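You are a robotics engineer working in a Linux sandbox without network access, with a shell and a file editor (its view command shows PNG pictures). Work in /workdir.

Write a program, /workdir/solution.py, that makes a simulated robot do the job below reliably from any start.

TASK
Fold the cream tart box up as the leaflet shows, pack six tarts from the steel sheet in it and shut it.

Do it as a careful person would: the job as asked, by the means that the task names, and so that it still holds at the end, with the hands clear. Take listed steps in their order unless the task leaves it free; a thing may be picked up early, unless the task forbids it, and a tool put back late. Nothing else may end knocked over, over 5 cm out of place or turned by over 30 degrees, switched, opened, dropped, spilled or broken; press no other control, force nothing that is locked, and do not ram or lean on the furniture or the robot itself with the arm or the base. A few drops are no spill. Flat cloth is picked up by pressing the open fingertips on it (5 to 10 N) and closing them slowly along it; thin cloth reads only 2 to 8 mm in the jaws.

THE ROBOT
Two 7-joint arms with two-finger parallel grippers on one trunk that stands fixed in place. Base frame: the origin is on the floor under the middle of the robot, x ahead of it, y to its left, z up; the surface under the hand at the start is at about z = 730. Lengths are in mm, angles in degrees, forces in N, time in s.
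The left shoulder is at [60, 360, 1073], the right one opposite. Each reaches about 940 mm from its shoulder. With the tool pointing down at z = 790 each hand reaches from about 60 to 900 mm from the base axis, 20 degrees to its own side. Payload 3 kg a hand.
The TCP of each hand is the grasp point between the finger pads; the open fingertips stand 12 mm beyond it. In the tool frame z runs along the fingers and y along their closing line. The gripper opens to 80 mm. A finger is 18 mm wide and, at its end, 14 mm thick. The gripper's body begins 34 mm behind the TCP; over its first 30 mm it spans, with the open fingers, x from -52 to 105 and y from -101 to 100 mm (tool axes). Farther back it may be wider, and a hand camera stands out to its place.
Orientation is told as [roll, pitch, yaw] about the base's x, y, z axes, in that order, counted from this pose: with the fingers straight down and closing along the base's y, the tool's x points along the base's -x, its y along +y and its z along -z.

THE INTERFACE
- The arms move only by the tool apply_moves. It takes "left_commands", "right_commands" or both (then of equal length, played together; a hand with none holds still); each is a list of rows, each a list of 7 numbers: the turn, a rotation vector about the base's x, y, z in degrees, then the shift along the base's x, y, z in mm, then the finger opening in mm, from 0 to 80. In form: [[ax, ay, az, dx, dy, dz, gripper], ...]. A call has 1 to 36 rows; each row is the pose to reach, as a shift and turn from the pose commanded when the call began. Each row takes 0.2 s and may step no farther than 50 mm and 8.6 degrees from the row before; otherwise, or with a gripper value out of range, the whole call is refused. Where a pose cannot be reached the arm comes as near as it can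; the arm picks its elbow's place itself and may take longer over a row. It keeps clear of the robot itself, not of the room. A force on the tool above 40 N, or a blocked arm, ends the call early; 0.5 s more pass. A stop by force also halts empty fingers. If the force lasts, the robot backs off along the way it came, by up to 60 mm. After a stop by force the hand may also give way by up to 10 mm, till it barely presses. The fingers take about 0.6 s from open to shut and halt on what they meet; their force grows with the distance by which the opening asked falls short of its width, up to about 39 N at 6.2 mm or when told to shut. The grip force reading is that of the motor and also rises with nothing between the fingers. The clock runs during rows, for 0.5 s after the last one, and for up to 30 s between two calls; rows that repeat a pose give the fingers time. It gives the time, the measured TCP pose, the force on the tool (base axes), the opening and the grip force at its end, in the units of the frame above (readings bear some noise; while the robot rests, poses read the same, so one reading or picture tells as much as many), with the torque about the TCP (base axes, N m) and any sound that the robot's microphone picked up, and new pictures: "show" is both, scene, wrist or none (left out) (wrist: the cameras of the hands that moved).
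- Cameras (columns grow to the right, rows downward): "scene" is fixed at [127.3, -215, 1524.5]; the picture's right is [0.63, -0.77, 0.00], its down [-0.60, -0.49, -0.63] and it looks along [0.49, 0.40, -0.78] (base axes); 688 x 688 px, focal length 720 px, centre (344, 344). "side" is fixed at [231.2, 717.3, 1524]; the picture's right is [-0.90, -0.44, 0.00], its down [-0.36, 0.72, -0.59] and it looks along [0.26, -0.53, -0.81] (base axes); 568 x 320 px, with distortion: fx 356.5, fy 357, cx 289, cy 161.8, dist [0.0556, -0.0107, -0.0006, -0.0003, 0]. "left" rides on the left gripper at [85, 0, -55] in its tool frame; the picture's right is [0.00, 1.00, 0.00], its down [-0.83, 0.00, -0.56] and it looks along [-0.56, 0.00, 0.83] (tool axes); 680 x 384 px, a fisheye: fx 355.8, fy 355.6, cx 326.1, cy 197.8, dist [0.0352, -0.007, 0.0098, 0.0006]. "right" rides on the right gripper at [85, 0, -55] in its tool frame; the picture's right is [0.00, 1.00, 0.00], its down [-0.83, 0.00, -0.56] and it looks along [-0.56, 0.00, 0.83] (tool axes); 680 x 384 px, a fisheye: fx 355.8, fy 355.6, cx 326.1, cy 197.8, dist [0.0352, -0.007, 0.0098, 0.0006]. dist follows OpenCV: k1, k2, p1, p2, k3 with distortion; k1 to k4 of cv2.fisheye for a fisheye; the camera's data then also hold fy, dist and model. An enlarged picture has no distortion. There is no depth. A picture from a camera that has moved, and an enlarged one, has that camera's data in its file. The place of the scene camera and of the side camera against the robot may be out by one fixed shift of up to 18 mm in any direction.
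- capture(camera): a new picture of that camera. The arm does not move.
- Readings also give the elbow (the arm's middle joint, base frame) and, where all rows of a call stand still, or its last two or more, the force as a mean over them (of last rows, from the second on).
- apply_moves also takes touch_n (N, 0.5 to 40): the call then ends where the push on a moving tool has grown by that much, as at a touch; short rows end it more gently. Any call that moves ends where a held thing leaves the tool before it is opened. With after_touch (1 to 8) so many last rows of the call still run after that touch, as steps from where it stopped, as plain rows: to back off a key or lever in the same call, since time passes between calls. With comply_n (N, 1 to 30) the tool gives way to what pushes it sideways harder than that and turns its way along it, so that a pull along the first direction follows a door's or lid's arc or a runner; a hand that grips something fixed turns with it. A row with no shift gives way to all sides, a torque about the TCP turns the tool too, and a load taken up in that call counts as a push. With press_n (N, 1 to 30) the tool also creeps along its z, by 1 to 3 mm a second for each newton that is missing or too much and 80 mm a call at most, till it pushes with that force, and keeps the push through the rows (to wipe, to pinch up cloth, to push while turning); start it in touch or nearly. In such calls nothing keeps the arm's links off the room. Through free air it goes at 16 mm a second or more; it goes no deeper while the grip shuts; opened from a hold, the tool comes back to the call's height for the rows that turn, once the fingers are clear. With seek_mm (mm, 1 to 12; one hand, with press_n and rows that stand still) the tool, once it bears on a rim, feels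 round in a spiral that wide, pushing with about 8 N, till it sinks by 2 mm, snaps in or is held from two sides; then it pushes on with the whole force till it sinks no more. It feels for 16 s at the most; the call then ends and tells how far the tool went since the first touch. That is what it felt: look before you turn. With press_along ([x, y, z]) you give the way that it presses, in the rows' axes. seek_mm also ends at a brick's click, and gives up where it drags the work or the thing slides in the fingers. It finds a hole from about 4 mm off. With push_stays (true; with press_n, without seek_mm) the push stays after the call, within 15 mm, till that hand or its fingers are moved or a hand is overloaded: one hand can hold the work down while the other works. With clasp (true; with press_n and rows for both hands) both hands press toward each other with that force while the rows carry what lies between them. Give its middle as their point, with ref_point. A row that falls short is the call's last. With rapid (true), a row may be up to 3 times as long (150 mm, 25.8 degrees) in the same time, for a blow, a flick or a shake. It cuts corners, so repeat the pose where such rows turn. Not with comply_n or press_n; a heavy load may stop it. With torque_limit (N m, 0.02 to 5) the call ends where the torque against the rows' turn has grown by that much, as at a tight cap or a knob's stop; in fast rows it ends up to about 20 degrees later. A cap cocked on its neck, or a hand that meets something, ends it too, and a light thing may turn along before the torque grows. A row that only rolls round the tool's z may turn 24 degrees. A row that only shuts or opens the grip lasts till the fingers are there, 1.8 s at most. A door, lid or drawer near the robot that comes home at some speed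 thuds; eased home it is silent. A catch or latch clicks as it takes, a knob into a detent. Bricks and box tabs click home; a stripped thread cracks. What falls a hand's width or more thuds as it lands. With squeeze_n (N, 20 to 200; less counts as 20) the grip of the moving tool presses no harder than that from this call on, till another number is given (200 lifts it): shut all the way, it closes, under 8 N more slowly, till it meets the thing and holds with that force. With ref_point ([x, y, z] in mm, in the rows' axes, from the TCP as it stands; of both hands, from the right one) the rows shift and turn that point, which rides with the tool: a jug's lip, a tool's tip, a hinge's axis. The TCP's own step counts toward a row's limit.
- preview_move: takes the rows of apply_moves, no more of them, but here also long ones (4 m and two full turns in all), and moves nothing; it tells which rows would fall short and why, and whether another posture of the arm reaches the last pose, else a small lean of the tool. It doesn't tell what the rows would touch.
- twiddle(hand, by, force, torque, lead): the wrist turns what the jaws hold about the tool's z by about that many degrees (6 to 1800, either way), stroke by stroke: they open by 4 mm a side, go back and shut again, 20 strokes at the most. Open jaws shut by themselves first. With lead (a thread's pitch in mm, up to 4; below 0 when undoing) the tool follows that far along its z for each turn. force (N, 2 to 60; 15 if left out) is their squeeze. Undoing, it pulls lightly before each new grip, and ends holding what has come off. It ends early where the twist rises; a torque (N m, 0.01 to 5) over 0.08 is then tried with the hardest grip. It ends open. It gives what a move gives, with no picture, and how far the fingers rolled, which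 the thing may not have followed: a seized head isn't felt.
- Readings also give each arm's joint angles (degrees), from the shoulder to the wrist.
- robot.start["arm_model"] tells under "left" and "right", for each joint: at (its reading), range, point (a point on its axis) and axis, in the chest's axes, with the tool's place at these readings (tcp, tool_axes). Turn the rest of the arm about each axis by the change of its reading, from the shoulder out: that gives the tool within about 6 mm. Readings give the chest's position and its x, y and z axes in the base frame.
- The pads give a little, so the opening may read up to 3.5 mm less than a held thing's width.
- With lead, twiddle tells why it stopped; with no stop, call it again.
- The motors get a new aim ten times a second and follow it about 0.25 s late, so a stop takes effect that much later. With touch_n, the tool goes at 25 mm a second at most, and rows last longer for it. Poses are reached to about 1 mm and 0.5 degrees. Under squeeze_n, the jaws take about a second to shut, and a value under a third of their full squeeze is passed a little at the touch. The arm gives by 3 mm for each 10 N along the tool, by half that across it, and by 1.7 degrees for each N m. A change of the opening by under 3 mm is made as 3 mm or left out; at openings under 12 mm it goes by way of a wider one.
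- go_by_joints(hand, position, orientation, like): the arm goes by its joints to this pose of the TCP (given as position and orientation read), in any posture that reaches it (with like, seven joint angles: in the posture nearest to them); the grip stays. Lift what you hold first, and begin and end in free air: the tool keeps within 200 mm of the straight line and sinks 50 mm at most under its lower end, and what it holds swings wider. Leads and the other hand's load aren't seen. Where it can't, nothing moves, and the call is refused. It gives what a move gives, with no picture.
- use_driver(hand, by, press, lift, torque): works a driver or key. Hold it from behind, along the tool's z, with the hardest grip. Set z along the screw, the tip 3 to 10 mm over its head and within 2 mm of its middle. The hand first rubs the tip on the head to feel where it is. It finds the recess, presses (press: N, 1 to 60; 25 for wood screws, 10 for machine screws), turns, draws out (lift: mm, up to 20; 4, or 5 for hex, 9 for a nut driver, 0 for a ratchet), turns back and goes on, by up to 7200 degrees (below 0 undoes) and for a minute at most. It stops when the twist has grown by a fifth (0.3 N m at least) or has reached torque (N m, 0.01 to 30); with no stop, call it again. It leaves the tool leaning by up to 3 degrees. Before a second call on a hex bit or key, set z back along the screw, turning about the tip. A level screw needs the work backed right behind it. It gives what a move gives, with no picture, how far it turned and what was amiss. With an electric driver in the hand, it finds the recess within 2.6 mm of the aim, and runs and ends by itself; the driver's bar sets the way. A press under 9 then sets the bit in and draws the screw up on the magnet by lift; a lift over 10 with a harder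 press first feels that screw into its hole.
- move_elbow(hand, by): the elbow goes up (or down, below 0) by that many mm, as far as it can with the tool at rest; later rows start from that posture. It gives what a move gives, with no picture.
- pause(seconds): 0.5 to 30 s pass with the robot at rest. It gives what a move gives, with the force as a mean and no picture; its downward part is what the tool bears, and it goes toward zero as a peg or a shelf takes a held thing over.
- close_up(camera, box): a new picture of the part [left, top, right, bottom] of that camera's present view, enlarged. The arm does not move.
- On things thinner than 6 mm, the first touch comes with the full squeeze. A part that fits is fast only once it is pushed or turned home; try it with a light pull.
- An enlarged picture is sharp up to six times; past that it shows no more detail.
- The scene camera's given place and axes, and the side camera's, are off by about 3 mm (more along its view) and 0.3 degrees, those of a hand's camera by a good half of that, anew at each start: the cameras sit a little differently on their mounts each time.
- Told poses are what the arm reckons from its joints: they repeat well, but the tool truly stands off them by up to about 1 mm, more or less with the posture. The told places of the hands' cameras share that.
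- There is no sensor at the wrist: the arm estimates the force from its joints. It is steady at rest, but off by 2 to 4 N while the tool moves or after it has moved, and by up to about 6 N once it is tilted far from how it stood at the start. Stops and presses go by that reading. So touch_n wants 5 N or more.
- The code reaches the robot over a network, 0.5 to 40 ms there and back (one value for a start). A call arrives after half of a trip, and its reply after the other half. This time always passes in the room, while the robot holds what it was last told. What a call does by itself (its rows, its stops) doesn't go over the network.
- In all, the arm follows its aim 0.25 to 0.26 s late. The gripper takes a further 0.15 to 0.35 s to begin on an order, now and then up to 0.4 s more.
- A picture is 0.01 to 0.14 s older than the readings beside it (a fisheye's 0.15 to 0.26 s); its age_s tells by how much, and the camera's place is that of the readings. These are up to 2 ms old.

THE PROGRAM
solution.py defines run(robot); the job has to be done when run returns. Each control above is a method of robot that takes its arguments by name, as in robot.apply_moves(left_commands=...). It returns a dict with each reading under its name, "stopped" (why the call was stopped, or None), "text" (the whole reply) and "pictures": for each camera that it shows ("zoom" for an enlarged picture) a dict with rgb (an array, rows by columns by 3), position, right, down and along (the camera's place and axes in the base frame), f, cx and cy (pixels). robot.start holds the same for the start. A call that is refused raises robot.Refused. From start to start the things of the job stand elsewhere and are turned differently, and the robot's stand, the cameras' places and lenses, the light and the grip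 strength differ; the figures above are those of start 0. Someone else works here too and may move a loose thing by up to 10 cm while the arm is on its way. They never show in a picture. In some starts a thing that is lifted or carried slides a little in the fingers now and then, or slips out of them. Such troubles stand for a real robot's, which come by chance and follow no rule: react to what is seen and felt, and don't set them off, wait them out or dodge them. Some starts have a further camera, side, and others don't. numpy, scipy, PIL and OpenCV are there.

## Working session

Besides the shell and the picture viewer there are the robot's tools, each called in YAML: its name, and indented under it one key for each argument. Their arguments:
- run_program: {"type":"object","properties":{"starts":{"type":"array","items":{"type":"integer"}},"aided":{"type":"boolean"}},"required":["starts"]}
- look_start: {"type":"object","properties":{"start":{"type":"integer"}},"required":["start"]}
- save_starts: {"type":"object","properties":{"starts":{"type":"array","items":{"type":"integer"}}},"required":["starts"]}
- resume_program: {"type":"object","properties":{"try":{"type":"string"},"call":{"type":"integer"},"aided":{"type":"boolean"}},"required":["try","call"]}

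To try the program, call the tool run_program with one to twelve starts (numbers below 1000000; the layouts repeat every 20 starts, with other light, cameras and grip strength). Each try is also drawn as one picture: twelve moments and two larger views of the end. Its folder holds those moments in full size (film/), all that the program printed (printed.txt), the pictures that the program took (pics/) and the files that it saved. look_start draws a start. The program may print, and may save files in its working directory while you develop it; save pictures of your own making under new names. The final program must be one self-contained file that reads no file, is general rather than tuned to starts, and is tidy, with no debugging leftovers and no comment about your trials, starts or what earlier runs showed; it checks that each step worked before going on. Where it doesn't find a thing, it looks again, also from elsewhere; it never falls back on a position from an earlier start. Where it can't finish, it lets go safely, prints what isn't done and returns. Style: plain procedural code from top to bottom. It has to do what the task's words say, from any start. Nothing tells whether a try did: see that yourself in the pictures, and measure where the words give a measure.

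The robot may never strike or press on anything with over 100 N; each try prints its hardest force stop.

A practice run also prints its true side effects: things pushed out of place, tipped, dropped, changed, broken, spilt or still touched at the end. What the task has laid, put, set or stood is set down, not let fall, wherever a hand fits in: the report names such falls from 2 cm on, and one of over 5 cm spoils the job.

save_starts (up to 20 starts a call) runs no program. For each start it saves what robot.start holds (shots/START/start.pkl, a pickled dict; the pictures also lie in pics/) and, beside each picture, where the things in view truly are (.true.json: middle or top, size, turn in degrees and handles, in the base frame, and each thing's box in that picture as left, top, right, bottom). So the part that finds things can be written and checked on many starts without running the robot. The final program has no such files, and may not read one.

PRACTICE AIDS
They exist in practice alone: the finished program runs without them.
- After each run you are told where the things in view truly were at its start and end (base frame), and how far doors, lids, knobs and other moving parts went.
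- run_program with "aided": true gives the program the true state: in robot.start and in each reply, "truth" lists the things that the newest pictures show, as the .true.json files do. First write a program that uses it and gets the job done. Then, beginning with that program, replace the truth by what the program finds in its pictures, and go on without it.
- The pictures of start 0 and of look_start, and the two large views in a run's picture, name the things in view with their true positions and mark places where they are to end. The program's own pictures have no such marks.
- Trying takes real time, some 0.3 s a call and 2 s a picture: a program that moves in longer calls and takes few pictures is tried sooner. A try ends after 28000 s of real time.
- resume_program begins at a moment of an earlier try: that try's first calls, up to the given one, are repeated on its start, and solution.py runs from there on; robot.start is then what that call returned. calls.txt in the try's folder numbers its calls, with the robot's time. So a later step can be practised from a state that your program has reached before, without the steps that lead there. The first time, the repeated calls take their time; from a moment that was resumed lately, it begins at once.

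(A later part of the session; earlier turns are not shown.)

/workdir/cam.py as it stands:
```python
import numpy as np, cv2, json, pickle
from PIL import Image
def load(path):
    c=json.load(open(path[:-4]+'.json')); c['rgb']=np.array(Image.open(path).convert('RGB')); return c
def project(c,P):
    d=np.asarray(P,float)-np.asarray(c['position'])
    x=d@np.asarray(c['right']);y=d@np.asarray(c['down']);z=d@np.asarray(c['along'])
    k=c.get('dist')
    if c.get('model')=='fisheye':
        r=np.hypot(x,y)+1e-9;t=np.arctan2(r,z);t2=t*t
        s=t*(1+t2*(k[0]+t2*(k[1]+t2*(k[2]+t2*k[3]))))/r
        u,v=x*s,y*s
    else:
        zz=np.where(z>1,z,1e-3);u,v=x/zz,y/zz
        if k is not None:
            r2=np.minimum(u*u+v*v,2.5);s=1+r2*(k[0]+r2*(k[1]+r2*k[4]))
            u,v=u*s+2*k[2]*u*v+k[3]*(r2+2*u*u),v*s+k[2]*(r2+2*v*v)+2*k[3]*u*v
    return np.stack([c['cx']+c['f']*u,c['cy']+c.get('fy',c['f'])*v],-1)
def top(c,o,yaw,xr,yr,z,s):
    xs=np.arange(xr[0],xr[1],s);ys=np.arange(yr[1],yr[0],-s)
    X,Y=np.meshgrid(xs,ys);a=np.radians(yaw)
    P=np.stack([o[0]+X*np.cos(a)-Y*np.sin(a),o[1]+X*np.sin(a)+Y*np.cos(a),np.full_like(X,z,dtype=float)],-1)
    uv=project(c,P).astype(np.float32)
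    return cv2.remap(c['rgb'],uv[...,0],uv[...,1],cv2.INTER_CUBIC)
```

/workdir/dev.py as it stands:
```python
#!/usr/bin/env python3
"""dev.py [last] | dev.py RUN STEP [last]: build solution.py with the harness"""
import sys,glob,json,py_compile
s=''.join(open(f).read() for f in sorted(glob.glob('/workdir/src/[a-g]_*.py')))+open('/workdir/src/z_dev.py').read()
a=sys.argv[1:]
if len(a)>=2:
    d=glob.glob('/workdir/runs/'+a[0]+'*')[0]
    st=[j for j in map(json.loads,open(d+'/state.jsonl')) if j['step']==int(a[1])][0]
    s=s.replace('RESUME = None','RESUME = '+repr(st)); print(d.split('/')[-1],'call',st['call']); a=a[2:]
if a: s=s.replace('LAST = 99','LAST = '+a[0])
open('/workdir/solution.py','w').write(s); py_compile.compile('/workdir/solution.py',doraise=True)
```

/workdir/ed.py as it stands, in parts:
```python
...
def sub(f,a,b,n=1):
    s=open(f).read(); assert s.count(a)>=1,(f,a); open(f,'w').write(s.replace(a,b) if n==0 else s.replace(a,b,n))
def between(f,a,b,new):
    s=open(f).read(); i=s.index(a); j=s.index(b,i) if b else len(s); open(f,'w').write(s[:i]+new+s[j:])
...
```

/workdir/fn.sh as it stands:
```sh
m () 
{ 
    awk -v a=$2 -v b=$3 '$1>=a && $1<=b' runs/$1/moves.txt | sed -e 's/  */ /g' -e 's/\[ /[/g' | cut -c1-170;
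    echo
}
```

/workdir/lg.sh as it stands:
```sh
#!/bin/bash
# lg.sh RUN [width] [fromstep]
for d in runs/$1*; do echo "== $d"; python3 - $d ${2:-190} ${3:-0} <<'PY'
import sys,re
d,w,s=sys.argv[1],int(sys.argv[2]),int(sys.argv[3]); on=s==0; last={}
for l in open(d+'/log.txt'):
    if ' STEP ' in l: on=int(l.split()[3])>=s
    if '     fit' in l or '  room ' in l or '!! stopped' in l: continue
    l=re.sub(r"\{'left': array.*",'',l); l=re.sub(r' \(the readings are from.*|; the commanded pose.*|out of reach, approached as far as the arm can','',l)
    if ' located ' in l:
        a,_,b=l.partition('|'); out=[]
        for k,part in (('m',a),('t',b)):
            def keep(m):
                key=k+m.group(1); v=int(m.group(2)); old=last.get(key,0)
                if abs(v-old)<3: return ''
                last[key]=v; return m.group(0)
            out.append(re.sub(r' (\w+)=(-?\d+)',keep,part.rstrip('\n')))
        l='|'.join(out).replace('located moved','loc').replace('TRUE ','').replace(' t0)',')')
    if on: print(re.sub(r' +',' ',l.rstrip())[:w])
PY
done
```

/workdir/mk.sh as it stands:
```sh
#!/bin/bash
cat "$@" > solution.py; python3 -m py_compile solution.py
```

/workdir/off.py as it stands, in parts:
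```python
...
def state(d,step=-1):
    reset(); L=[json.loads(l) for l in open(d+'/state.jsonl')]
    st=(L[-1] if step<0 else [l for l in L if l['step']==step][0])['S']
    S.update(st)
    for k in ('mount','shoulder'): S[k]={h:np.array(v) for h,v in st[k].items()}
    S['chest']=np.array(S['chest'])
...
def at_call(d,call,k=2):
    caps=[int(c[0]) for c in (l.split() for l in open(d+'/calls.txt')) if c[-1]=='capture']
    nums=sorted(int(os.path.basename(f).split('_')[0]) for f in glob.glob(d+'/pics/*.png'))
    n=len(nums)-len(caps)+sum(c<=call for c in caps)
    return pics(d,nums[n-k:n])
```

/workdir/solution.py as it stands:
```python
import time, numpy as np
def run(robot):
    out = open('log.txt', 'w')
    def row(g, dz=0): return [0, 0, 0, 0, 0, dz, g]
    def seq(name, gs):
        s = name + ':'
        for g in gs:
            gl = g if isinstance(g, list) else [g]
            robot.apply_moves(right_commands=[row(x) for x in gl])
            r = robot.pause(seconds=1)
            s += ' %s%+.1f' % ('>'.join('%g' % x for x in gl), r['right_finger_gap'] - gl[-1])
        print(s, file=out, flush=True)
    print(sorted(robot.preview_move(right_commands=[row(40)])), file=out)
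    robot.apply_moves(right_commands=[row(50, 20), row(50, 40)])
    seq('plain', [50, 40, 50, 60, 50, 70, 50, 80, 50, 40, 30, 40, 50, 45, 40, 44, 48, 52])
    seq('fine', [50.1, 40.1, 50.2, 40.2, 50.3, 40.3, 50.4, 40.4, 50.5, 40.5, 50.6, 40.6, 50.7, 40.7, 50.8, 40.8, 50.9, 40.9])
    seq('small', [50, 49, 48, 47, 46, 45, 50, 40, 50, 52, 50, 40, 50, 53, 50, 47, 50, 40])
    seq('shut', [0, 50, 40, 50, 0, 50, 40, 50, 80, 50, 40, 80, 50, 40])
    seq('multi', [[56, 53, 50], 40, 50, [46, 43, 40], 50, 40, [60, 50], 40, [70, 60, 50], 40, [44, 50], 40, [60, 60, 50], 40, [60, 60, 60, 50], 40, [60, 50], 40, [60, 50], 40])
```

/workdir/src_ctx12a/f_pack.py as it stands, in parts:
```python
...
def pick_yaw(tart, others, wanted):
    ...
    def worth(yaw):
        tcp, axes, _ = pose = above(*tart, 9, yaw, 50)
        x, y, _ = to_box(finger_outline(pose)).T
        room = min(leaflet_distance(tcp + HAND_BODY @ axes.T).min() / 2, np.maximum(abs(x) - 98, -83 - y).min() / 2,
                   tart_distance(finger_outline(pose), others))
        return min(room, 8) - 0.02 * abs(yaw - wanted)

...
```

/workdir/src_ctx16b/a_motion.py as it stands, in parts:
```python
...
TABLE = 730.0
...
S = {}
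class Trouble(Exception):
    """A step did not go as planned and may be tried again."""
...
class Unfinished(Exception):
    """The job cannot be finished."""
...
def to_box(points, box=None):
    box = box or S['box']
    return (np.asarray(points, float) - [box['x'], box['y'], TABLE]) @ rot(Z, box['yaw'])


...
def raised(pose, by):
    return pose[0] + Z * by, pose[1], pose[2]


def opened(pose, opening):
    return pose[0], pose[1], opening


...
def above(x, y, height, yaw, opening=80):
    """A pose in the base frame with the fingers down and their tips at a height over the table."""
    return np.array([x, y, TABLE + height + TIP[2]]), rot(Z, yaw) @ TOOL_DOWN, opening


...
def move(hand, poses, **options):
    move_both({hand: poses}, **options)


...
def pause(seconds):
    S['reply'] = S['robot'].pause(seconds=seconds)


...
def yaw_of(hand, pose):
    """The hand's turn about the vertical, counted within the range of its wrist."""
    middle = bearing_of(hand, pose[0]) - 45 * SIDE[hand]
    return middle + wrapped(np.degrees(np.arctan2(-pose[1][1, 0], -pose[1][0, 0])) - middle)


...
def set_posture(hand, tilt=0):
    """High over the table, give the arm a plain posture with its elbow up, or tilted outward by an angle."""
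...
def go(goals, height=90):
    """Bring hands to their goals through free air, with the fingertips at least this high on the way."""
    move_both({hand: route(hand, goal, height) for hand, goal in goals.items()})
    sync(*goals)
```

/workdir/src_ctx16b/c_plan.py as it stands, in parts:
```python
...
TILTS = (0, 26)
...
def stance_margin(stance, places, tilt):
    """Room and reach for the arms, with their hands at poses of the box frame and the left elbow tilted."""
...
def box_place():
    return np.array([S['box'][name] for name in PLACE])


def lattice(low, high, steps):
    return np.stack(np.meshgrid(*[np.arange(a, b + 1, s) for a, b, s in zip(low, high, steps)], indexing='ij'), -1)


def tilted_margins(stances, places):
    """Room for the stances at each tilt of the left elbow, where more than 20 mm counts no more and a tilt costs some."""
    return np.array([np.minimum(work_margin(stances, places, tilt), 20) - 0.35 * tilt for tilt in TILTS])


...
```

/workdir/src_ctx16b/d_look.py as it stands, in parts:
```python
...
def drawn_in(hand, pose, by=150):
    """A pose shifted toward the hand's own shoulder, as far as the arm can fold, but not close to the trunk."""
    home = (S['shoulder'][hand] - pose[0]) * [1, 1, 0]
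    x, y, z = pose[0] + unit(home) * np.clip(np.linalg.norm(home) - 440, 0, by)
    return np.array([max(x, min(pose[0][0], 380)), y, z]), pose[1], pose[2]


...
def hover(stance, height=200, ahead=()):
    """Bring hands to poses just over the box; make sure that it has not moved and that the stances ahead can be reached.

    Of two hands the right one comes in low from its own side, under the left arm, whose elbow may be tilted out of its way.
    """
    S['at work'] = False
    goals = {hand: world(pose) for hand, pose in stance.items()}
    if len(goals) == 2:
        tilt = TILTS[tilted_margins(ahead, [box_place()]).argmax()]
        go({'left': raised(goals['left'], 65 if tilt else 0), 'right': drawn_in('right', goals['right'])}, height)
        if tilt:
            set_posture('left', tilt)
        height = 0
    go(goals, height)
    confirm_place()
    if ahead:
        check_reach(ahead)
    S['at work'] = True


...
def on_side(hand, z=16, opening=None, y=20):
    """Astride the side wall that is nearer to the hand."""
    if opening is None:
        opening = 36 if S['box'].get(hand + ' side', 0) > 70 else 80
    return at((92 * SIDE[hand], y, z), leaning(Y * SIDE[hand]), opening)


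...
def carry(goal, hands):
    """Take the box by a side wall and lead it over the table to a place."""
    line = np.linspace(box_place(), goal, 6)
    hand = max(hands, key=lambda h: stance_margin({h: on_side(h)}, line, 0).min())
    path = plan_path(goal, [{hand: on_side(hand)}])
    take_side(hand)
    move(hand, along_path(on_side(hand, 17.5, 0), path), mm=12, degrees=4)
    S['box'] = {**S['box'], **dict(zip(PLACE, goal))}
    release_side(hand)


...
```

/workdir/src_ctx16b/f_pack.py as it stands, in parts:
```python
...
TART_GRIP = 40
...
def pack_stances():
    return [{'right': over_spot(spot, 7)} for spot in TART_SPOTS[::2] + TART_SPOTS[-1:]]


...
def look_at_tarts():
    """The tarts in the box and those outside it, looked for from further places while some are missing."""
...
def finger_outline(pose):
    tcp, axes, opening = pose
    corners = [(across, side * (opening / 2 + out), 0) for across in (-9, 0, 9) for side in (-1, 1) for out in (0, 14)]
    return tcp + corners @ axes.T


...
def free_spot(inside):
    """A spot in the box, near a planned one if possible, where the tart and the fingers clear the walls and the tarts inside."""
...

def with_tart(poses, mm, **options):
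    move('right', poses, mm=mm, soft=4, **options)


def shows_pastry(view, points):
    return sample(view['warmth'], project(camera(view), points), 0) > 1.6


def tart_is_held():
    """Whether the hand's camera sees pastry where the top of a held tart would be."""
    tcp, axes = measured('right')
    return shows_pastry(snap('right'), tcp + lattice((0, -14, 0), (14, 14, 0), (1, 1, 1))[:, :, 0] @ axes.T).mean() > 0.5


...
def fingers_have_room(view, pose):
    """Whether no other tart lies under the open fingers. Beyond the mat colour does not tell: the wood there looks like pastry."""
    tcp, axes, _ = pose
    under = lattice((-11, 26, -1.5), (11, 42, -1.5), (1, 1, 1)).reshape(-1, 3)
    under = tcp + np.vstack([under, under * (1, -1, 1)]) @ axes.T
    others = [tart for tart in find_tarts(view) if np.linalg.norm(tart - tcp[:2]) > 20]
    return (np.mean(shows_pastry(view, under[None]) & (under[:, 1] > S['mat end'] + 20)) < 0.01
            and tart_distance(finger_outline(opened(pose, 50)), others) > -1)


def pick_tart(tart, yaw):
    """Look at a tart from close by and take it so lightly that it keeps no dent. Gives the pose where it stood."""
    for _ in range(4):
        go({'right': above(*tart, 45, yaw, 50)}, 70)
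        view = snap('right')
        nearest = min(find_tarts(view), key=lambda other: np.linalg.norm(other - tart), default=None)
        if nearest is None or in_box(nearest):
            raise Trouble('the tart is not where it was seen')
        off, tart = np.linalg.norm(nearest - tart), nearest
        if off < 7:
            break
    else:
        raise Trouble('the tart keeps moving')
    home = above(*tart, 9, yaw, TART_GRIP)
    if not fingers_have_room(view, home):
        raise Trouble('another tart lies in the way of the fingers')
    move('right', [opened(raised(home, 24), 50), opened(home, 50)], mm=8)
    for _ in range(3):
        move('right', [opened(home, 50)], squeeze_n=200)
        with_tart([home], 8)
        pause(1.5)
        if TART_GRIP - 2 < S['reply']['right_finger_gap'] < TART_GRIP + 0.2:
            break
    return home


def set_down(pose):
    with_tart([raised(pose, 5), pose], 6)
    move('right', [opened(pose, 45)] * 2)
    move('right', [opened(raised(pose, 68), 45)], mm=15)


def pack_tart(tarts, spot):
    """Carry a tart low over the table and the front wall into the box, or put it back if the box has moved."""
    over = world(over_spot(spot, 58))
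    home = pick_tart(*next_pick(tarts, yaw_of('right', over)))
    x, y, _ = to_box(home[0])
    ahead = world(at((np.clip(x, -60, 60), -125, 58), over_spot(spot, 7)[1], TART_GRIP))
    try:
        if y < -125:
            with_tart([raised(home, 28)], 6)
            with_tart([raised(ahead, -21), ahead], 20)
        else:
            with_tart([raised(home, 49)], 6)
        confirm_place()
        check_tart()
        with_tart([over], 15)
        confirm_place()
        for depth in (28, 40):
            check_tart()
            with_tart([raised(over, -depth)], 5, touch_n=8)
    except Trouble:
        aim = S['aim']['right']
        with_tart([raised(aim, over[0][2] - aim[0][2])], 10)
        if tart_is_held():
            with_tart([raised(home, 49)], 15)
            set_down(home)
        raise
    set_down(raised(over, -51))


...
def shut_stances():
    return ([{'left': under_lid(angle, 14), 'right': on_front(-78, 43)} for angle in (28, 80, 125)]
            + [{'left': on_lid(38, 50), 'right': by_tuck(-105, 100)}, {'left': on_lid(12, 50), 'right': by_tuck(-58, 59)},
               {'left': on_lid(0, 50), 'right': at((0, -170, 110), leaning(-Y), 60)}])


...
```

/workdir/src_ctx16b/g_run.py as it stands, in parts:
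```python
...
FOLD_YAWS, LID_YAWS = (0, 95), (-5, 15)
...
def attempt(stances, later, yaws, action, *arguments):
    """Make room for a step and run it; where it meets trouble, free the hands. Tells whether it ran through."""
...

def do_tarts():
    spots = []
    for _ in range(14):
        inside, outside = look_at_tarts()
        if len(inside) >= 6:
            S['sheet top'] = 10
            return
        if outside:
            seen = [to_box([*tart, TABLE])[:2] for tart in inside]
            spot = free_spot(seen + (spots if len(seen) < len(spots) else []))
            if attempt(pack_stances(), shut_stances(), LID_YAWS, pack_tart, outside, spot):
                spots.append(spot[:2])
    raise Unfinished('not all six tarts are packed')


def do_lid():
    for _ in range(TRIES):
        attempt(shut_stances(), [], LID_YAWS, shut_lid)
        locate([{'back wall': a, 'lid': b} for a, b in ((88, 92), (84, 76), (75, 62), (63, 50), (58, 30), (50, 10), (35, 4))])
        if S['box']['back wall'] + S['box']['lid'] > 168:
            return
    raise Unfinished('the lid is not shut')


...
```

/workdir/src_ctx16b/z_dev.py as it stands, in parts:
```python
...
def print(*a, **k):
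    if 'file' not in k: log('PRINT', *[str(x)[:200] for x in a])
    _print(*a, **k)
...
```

View /workdir/pics/m.png

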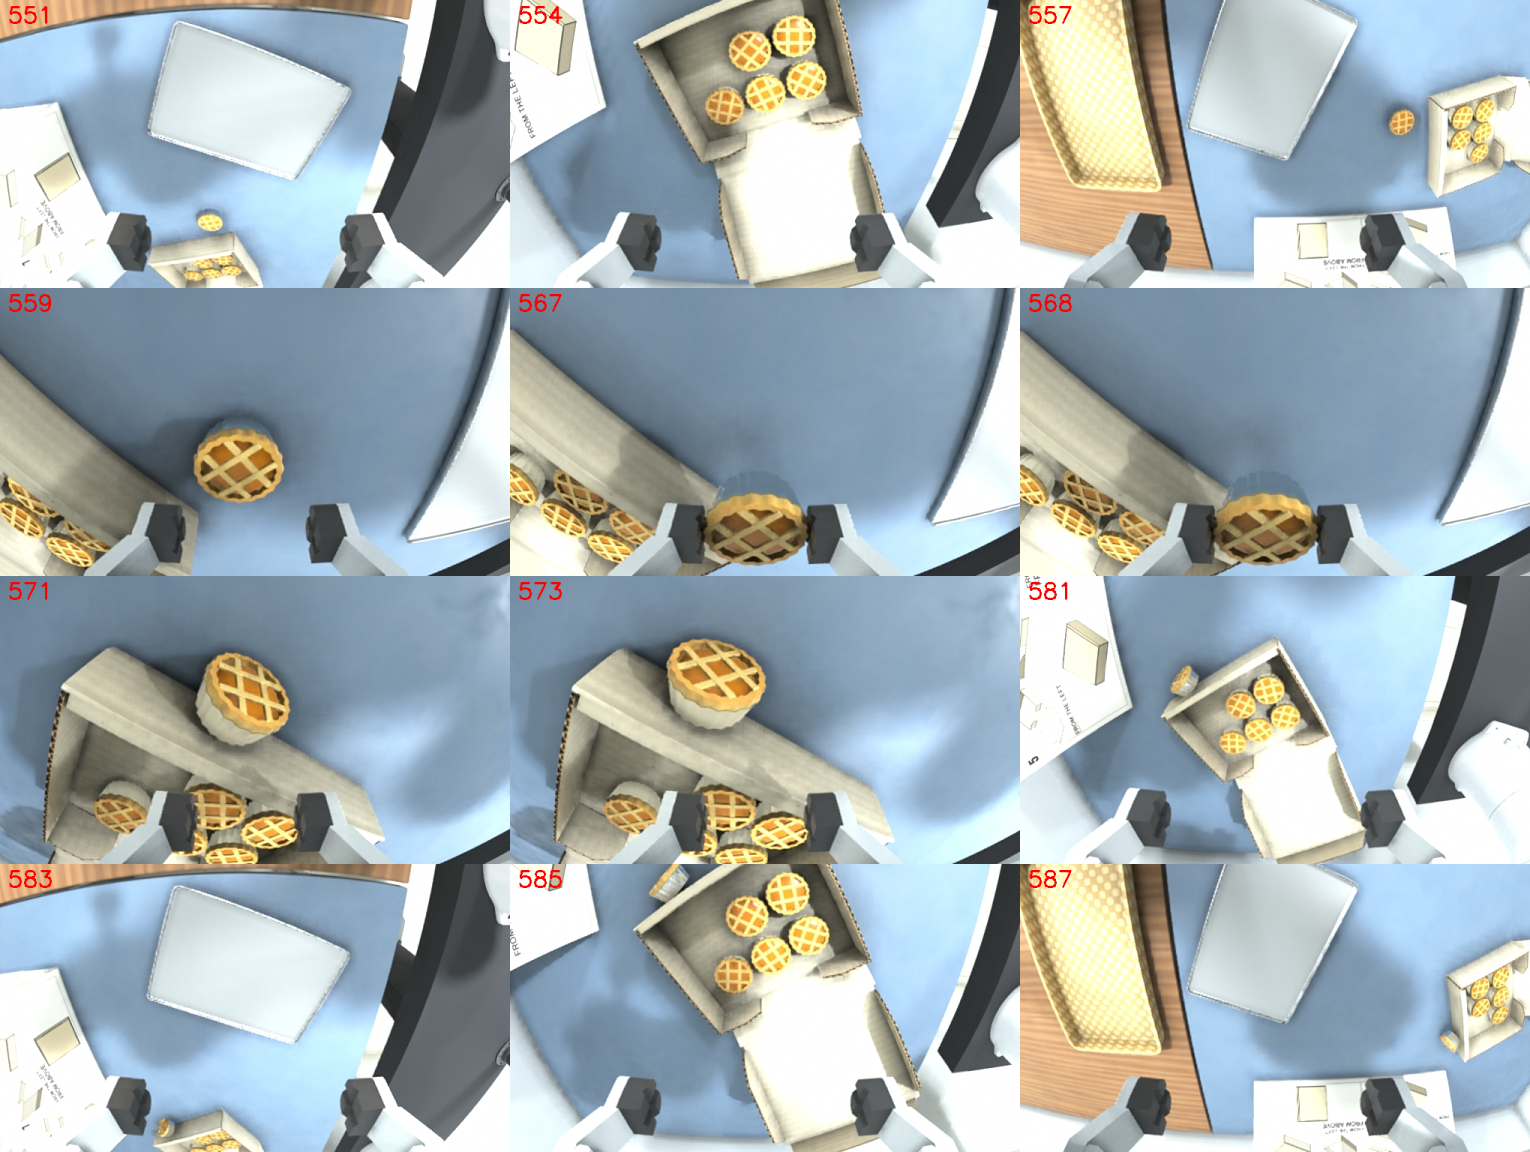

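```bash
cd /workdir; cat > t17c.py <<'EOF'
from off import *
import pickle
out=[]
Rc=np.array([[0,1,0],[-0.83,0,-0.56],[-0.56,0,0.83]]).T
for d in sorted(glob.glob('runs/12[013]*')):
    calls=[(int(l.split()[0]),'NOT HELD' not in l) for l in open(d+'/log.txt') if 'fit held' in l or 'NOT HELD' in l]
    if not calls: continue
    state(d,12)
    for c,held in calls:
        v=at_call(d,c,1)[0]
        axes=v['axes']@Rc.T; tcp=v['position']-axes@[85,0,-55]
        m=shows_pastry(v,tcp+lattice((-20,-24,0),(30,24,0),(1,1,1))[:,:,0]@axes.T)
        out.append((d,c,held,m,tcp))
pickle.dump(out,open('/tmp/held.pkl','wb'))
EOF
export OMP_NUM_THREADS=1; time python3 t17c.py; python3 - <<'EOF'
import pickle,numpy as np
o=pickle.load(open('/tmp/held.pkl','rb'))
f=np.array([m[20:35,10:39].mean() for d,c,h,m,t in o])
print(len(o),np.histogram(f,np.arange(0,1.01,0.1))[0])
for (d,c,h,m,t),x in zip(o,f):
    if 0.1<x<0.9: print(d,c,h,round(x,2),round(t[2]))
M=np.mean([m for (d,c,h,m,t),x in zip(o,f) if x>0.9],0)
print((M[::3,::3]*9.99).astype(int))
EOF
```

```text
565 [ 30   0   0   0   0   0   0   1   0 534]
runs/123_start173 573 True 0.76 800
[[0 0 0 2 7 9 8 7 6 7 7 8 9 5 1 0 0]
 [0 0 1 7 9 8 8 8 7 8 8 8 9 9 4 2 0]
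 [0 0 3 9 9 8 8 8 8 8 8 8 8 9 8 3 0]
 [0 0 7 9 8 8 9 9 9 9 9 9 9 9 9 3 0]
 [0 0 9 9 8 9 9 9 9 9 9 9 9 9 9 7 0]
 [0 0 9 9 9 9 9 9 9 9 9 9 9 9 9 8 0]
 [0 1 9 9 9 9 9 9 9 9 9 9 9 9 9 8 0]
 [0 0 9 9 9 9 9 9 9 9 9 9 9 9 9 7 0]
 [0 0 9 9 9 9 9 9 9 9 9 9 9 9 9 5 0]
 [0 0 7 9 9 9 9 9 9 9 9 9 9 9 9 1 0]
 [0 0 2 9 9 9 9 9 9 9 9 9 9 9 9 0 0]
 [0 0 0 8 9 9 9 9 9 9 9 9 9 9 3 0 0]
 [0 0 0 1 9 9 9 9 9 9 9 9 9 4 0 0 0]
 [0 0 0 1 0 7 9 9 9 9 9 9 3 1 0 0 0]
 [1 1 1 1 1 0 1 4 6 6 3 0 0 2 2 2 2]
 [1 1 1 1 1 0 0 0 0 0 0 0 0 2 2 2 2]
 [1 1 1 1 1 0 0 0 0 0 0 0 2 2 2 2 2]]
real	0m22.862s
user	0m18.805s
sys	0m4.298s
```

```bash
cd /workdir; ./lg.sh 123_start162 200 8 | head -14; . fn.sh; m 123_start162 262 275; ./lg.sh 123_start168 200 8 | head -12
```

```text
== runs/123_start162
 264 518 STEP 8 left wing
 264 518 carry to [467. 236. 25.]
 267 523 !! ['right hand : row 7 (row 7: the arm would meet the other arm; short by 21.0 mm and 1.0 degrees)']
 267 526 PRINT Trouble: a hand fell short of its aim
 273 533 loc 0.4 (349.1 314.9 11.1) | (349 315 11)
 273 533 carry to [467. 236. 25.]
 276 538 !! ['right hand : row 7 (row 7: the arm would meet the other arm; short by 31.0 mm and 2.0 degrees)']
 276 541 PRINT Trouble: a hand fell short of its aim
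 282 547 loc 0.5 (348.8 315.2 11.1) | (349 315 11)
 282 547 carry to [467. 236. 25.]
 285 552 !! ['right hand : row 7 (row 7: the arm would meet the other arm; short by 31.0 mm and 2.0 degrees)']
 285 554 PRINT Trouble: a hand fell short of its aim
 291 561 loc 0.1 (348.9 315.2 11.1) | (349 315 11)
262 518.5 go L* [60.9 150.9 279.9] F [0.3 0.8 -1.2] g80.0/0.2 tl 2 ey 334 | R* [9.5 -113.6 280.1] F [-1.4 0.5 -2.1] g80.0/0.2 tl -1 ey -197 | 
265 522.2 go L* [75.8 275.3 340.4] F [-0.8 -0.1 0.6] g80.0/0.1 tl 8 ey 345 | R [9.2 -114.1 280. ] F [-1.3 -0.2 -1.9] g80.0/0.1 tl -1 ey -197 | 
267 526.3 go L [75.5 275.6 340.5] F [0.4 3.1 0.6] g80.0/0.1 tl 1 ey 318 | R* [-80.6 5.3 208.1] F [-0.1 0.8 1.1] g36.0/0.0 tl 24 ey -153 | 
268 528.0 let_go L* [75.7 275.5 340.6] F [0.6 2.9 0.8] g80.0/0.0 tl 1 ey 318 | R* [-80.5 5.1 208.6] F [-0. 0.4 1.6] g36.0/0.1 tl 23 ey -153 | 
269 530.6 go L* [61. 151. 279.6] F [-2.7 0.9 -0.4] g80.0/0.1 tl -5 ey 298 | R* [8.9 -114.5 280.5] F [-1.5 0.2 0.5] g80.0/0.0 tl 16 ey -229 | 
274 537.1 go L* [75.4 275.9 340.2] F [-0.2 -1.2 0.6] g80.0/0.1 tl 7 ey 343 | R [8.4 -113.9 280.4] F [-1.7 -0.7 -0.5] g80.0/0.1 tl 1 ey -201 | 

== runs/123_start168
 284 562 STEP 8 left wing
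 284 562 carry to [507. 194. 19.]
 287 567 !! ['right hand : row 7 (row 7: the arm would meet the other arm; short by 10.0 mm and 1.0 degrees)']
 287 570 PRINT Trouble: a hand fell short of its aim
 293 577 loc 0.4 (359.9 307.5 9.9) | (359 306 10)
 293 577 carry to [507. 194. 19.]
 307 606 loc 0.9 (507.5 194.2 19.2) | (507 193 19)
 319 622 pushed 7 [15. 2. -2.]
 332 661 loc 0.6 (506.6 195.3 19.3) lw=91 | (506 194 19) lw=93
 332 661 STEP 9 right wing
 347 680 pushed 13 [-17. -3. 3.]
```

```bash
cd /workdir; cat > e.py <<'EOF'
from ed import *
sub(Dl,"""    Of two hands the right one comes in low from its own side, under the left arm, whose elbow may be tilted out of its way.""",
"""    The right hand comes in low from its own side, under the left arm, whose elbow may be tilted out of its way.""")
sub(Dl,"""    if len(goals) == 2:
        tilt = TILTS[tilted_margins(ahead, [box_place()]).argmax()]
        go({'left': raised(goals['left'], 65 if tilt else 0), 'right': drawn_in('right', goals['right'])}, height)
        if tilt:
            set_posture('left', tilt)
        height = 0
    go(goals, height)
""","""    tilt = TILTS[tilted_margins(ahead, [box_place()]).argmax()] if ahead else 0
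    go({hand: raised(goal, 65 if tilt else 0) if hand == 'left' else drawn_in(hand, goal) for hand, goal in goals.items()}, height)
    if tilt:
        set_posture('left', tilt)
    go(goals, 0)
""")
sub(Dl,'''    """Take the box by a side wall and lead it over the table to a place."""
    line = np.linspace(box_place(), goal, 6)
    hand = max(hands, key=lambda h: stance_margin({h: on_side(h)}, line, 0).min())
''','''    """Take the box by a side wall and lead it over the table to a place. Where an arm has fallen short, the hands take turns."""
    line = np.linspace(box_place(), goal, 6)
    room = {hand: np.min([stance_margin({hand: on_side(hand, z)}, line, 0) for z in (16, 120)]) for hand in hands}
    able = sorted((hand for hand in hands if room[hand] >= min(max(room.values()), 0)), key=room.get, reverse=True)
    hand = able[len(S['shunned']) % len(able)]
''')
sub(F,"""def with_tart(poses, mm, **options):
    move('right', poses, mm=mm, soft=4, **options)
""","""def with_tart(poses, mm, **options):
    move('right', [opened(pose, S['aim']['right'][2]) for pose in poses], mm=mm, soft=4, **options)
""")
sub(F,"@ axes.T).mean() > 0.5","@ axes.T).mean() > 0.85")
between(F,"def pick_tart(","    for _ in range(4):",'''def close_lightly(width):
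    """Close the fingers to about a width.

    They move by whole millimetres, and squeeze on by themselves if a thing halts them half a millimetre short of the
    opening asked. So that opening is chosen a little wider than where they will stand.
    """
    gap = S['reply']['right_finger_gap']
    move('right', [S['aim']['right']], squeeze_n=200)
    move('right', [opened(S['aim']['right'], gap - np.ceil(gap - width - 0.2) + 0.35)], soft=4)
    pause(1)


def pick_tart(tart, yaw, grip):
    """Look at a tart from close by and take it so lightly that it keeps no dent. Gives the pose where it stood."""
''')
between(F,"    home = above(*tart, 9, yaw, TART_GRIP)","def set_down",'''    home = above(*tart, 9, yaw, 50)
    if not fingers_have_room(view, home):
        raise Trouble('another tart lies in the way of the fingers')
    move('right', [raised(home, 24), home], mm=8)
    close_lightly(grip)
    return home


''')
sub(F,"finger_outline(opened(pose, 50)), others","finger_outline(pose), others")
sub(F,"def pack_tart(tarts, spot):","def pack_tart(tarts, spot, grip):")
sub(F,"yaw_of('right', over)))","yaw_of('right', over)), grip)")
between(G,"def do_tarts():","def do_lid",'''def do_tarts():
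    """Pack the tarts one by one; after each miss the next grip is a little narrower."""
    spots, misses = [], 0
    for _ in range(16):
        inside, outside = look_at_tarts()
        if len(inside) >= 6:
            S['sheet top'] = 10
            return
        if outside:
            taken = [to_box([*tart, TABLE])[:2] for tart in inside]
            if len(inside) < min(len(spots), 6 - len(outside)):
                taken += spots
            spot = free_spot(taken)
            if attempt(pack_stances(), shut_stances(), LID_YAWS, pack_tart, outside, spot, TART_GRIP - min(misses, 3)):
                spots, misses = spots + [spot[:2]], 0
            else:
                misses += 1
    raise Unfinished('not all six tarts are packed')


''')
EOF
cat ed.py; PYTHONPATH=. python3 e.py && sed -n '/^def close_lightly/,/^# ----/p' src/f_pack.py; grep -n 'hover(' src/[a-g]*.py
```

```text
import re
def sub(f,a,b,n=1):
    s=open(f).read(); assert s.count(a)>=1,(f,a); open(f,'w').write(s.replace(a,b) if n==0 else s.replace(a,b,n))
def between(f,a,b,new):
    s=open(f).read(); i=s.index(a); j=s.index(b,i) if b else len(s); open(f,'w').write(s[:i]+new+s[j:])
A,B,C,Dl,E,F,G,Zd=['/workdir/src/'+x for x in ('a_motion.py','b_vision.py','c_plan.py','d_look.py','e_fold.py','f_pack.py','g_run.py','z_dev.py')]
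def close_lightly(width):
    """Close the fingers to about a width.

    They move by whole millimetres, and squeeze on by themselves if a thing halts them half a millimetre short of the
    opening asked. So that opening is chosen a little wider than where they will stand.
    """
    gap = S['reply']['right_finger_gap']
    move('right', [S['aim']['right']], squeeze_n=200)
    move('right', [opened(S['aim']['right'], gap - np.ceil(gap - width - 0.2) + 0.35)], soft=4)
    pause(1)


def pick_tart(tart, yaw, grip):
    """Look at a tart from close by and take it so lightly that it keeps no dent. Gives the pose where it stood."""
    for _ in range(4):
        go({'right': above(*tart, 45, yaw, 50)}, 70)
        view = snap('right')
        nearest = min(find_tarts(view), key=lambda other: np.linalg.norm(other - tart), default=None)
        if nearest is None or in_box(nearest):
            raise Trouble('the tart is not where it was seen')
        off, tart = np.linalg.norm(nearest - tart), nearest
        if off < 7:
            break
    else:
        raise Trouble('the tart keeps moving')
    home = above(*tart, 9, yaw, 50)
    if not fingers_have_room(view, home):
        raise Trouble('another tart lies in the way of the fingers')
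    move('right', [raised(home, 24), home], mm=8)
    close_lightly(grip)
    return home


def set_down(pose):
    with_tart([raised(pose, 5), pose], 6)
    move('right', [opened(pose, 45)] * 2)
    move('right', [opened(raised(pose, 68), 45)], mm=15)


def pack_tart(tarts, spot, grip):
    """Carry a tart low over the table and the front wall into the box, or put it back if the box has moved."""
    over = world(over_spot(spot, 58))
    home = pick_tart(*next_pick(tarts, yaw_of('right', over)), grip)
    x, y, _ = to_box(home[0])
    ahead = world(at((np.clip(x, -60, 60), -125, 58), over_spot(spot, 7)[1], TART_GRIP))
    try:
        if y < -125:
            with_tart([raised(home, 28)], 6)
            with_tart([raised(ahead, -21), ahead], 20)
        else:
            with_tart([raised(home, 49)], 6)
        confirm_place()
        check_tart()
        with_tart([over], 15)
        confirm_place()
        for depth in (28, 40):
            check_tart()
            with_tart([raised(over, -depth)], 5, touch_n=8)
    except Trouble:
        aim = S['aim']['right']
        with_tart([raised(aim, over[0][2] - aim[0][2])], 10)
        if tart_is_held():
            with_tart([raised(home, 49)], 15)
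            set_down(home)
        raise
    set_down(raised(over, -51))


# ---------------------------------------------------------------- shutting
src/d_look.py:121:def hover(stance, height=200, ahead=()):
src/d_look.py:214:    hover({hand: raised(pose, 70) for hand, pose in grip.items()})
src/d_look.py:235:    hover({hand: on_side(hand, 75)})
src/e_fold.py:102:    hover({hand: by_flap(part, length + 5, 75), pinning: raised(part['pin'], 72)}, ahead=flap_stances(part))
src/e_fold.py:150:    hover({hand: behind_ear(part, outside, 80), pinning: raised(part['pin'], 72)}, ahead=ear_stances(part))
src/e_fold.py:246:    hover({'right': by_front(-18, FRONT_EDGE - 14, 80, 0, 14), 'left': raised(FRONT_PIN, 75)}, ahead=front_stances())
src/e_fold.py:265:    hover({'right': on_rim(80)})
src/e_fold.py:279:    hover({'left': by_flap(BACK, 215, 75), 'right': on_side('right', 80, y=-25)}, ahead=back_stances())
src/f_pack.py:219:    hover({'left': raised(way[0], 130), 'right': on_front(-78, 75)}, 220, shut_stances())
```

```bash
cd /workdir; ./dev.py 123_start162 8
```

```text
123_start162 call 264
```

resume_program:
  try: "123_start162"
  call: 264
  aided: true

```text
start 162: the program ran to its end; ended at 1211 s after 409 calls; force stops 0; side effects: none; picture: runs/126_start162/film.png
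truly, at the start (base frame, mm): cream tart box middle [468.0, 257.0, 731.0], turned -9.0 degrees; tart middle [393.0, -11.0, 744.0], turned -17.0 degrees; cream tart box inside top [468.0, 259.0, 733.0], turned -9.0 degrees; tart middle [317.0, -82.0, 744.0], turned 8.0 degrees; tart middle [390.0, -85.0, 744.0], turned -42.0 degrees; tart middle [320.0, -8.0, 744.0], turned 33.0 degrees; tart middle [466.0, -15.0, 744.0], turned -67.0 degrees; tart middle [463.0, -88.0, 744.0], turned -92.0 degrees; leaflet middle [750.0, 259.0, 863.0], turned -95.0 degrees; cream tart box right side middle [581.0, 239.0, 731.0], turned to 0.0 degrees (shut 90.0, open 0.0); cream tart box right back ear middle [596.0, 336.0, 731.0], turned to 0.0 degrees (shut 90.0, open 0.0); cream tart box back wall middle [484.0, 355.0, 731.0], turned to -0.0 degrees (shut 90.0, open 0.0); cream tart box right front ear middle [565.0, 138.0, 731.0], turned to -0.0 degrees (shut 90.0, open 0.0); cream tart box front wall middle [452.0, 159.0, 731.0], turned to -0.0 degrees (shut 90.0, open 0.0); cream tart box right lid wing middle [602.0, 434.0, 731.0], turned to 0.0 degrees (shut 90.0, open 0.0); cream tart box lid middle [499.0, 448.0, 731.0], turned to 0.0 degrees (shut 90.0, open 0.0)
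truly, at the end (base frame, mm): cream tart box middle [441.0, 245.0, 731.0], turned 16.0 degrees; tart middle [388.0, 258.0, 743.0], turned 36.0 degrees; cream tart box inside top [441.0, 246.0, 733.0], turned 16.0 degrees; tart middle [434.0, 271.0, 743.0], turned -15.0 degrees; tart middle [480.0, 284.0, 743.0], turned -67.0 degrees; tart middle [403.0, 210.0, 743.0], turned 10.0 degrees; tart middle [447.0, 224.0, 743.0], turned -41.0 degrees; tart middle [492.0, 237.0, 743.0], turned -91.0 degrees; cream tart box wall top middle [462.0, 174.0, 777.0], turned to 86.0 degrees (shut 90.0, open 0.0); cream tart box lid middle [439.0, 251.0, 775.0], turned to 93.8 degrees (shut 90.0, open 0.0); cream tart box lid flap middle [459.0, 182.0, 756.0], turned to 85.8 degrees (shut 90.0, open 0.0); cream tart box inner wall middle [460.0, 178.0, 755.0], turned to 93.1 degrees (shut 90.0, open 0.0); cream tart box left front ear middle [401.0, 157.0, 754.0], turned to 89.6 degrees (shut 90.0, open 0.0); cream tart box front wall middle [462.0, 171.0, 754.0], turned to 89.4 degrees (shut 90.0, open 0.0); cream tart box left lid wing middle [357.0, 225.0, 758.0], turned to 90.8 degrees (shut 90.0, open 0.0); cream tart box left side middle [353.0, 219.0, 754.0], turned to 90.2 degrees (shut 90.0, open 0.0)
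truly, parts that move: cream tart box right side turns from 90 (shut) to 0 (open) degrees: 0 at the start, 0 to 145.3 on the way, 89.5 at the end; cream tart box right back ear turns from 90 (shut) to 0 (open) degrees: 0 at the start, -25.8 to 146.6 on the way, 89.4 at the end; cream tart box back wall turns from 90 (shut) to 0 (open) degrees: -0 at the start, -0.3 to 90.6 on the way, 87.3 at the end; cream tart box right front ear turns from 90 (shut) to 0 (open) degrees: -0 at the start, -25.8 to 149.2 on the way, 89.6 at the end; cream tart box front wall turns from 90 (shut) to 0 (open) degrees: -0 at the start, -0 to 90.6 on the way, 89.4 at the end; cream tart box right lid wing turns from 90 (shut) to 0 (open) degrees: 0 at the start, 0 to 155.7 on the way, 92.8 at the end; cream tart box lid turns from 90 (shut) to 0 (open) degrees: 0 at the start, 0 to 93.8 on the way, 93.8 at the end; cream tart box left lid wing turns from 90 (shut) to 0 (open) degrees: 0 at the start, -0.1 to 152.3 on the way, 90.8 at the end
The box is folded, packed and shut.
```

```bash
cd /workdir; ./sm.sh 126; grep -h 'close_lightly\|with_tart' runs/126*/moves.txt | awk '{for(i=1;i<=NF;i++) if($i ~ /^g[0-9]/) g=$i; printf "%s%s ", ($3=="close_lightly"?"*":""), g}'
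```

```text
126_start162 [8@264 x2 mv] [10@369 x2 mv] [12@459 x7 473:loss*6] [13@648 DONE t=1211]
*g49.6/0.0 *g40.0/0.6 *g40.0/1.2 g40.0/0.4 g40.0/0.4 g40.0/0.3 g40.0/0.4 g40.0/0.5 g40.0/1.1 *g50.4/0.1 *g39.2/1.0 *g39.2/1.4 g39.2/1.3 g39.2/1.0 g39.2/1.5 g39.2/1.6 g39.2/1.6 g39.2/1.1 *g49.6/0.0 *g39.6/1.0 *g39.6/0.4 g39.6/0.6 g39.6/0.8 g39.6/1.0 g39.6/0.7 g39.6/0.4 g39.6/0.7 *g49.6/0.0 *g40.0/1.1 *g40.0/1.0 g40.0/0.2 g40.0/0.9 g40.0/0.5 g40.0/0.8 g40.0/0.9 g40.0/0.6 *g50.0/0.1 *g40.0/0.3 *g40.0/0.9 g40.0/0.5 g40.0/0.9 g40.0/0.6 g40.0/0.1 g40.0/1.0 g40.0/0.5 *g50.0/0.1 *g40.0/0.1 *g40.0/1.0 g40.0/0.0 g40.0/0.6 g40.0/0.5 g40.0/0.9 g40.0/0.5 g40.0/0.2 
```

```bash
cd /workdir; rm -rf src_ctx17a; cp -r src src_ctx17a; ./mk.sh src/[a-g]_*.py; wc solution.py; python3 -m pyflakes solution.py 2>&1 | head; grep -n 'truth\|open(' solution.py
```

```text
 1738 10310 79281 solution.py
python3.13: No module named pyflakes
```

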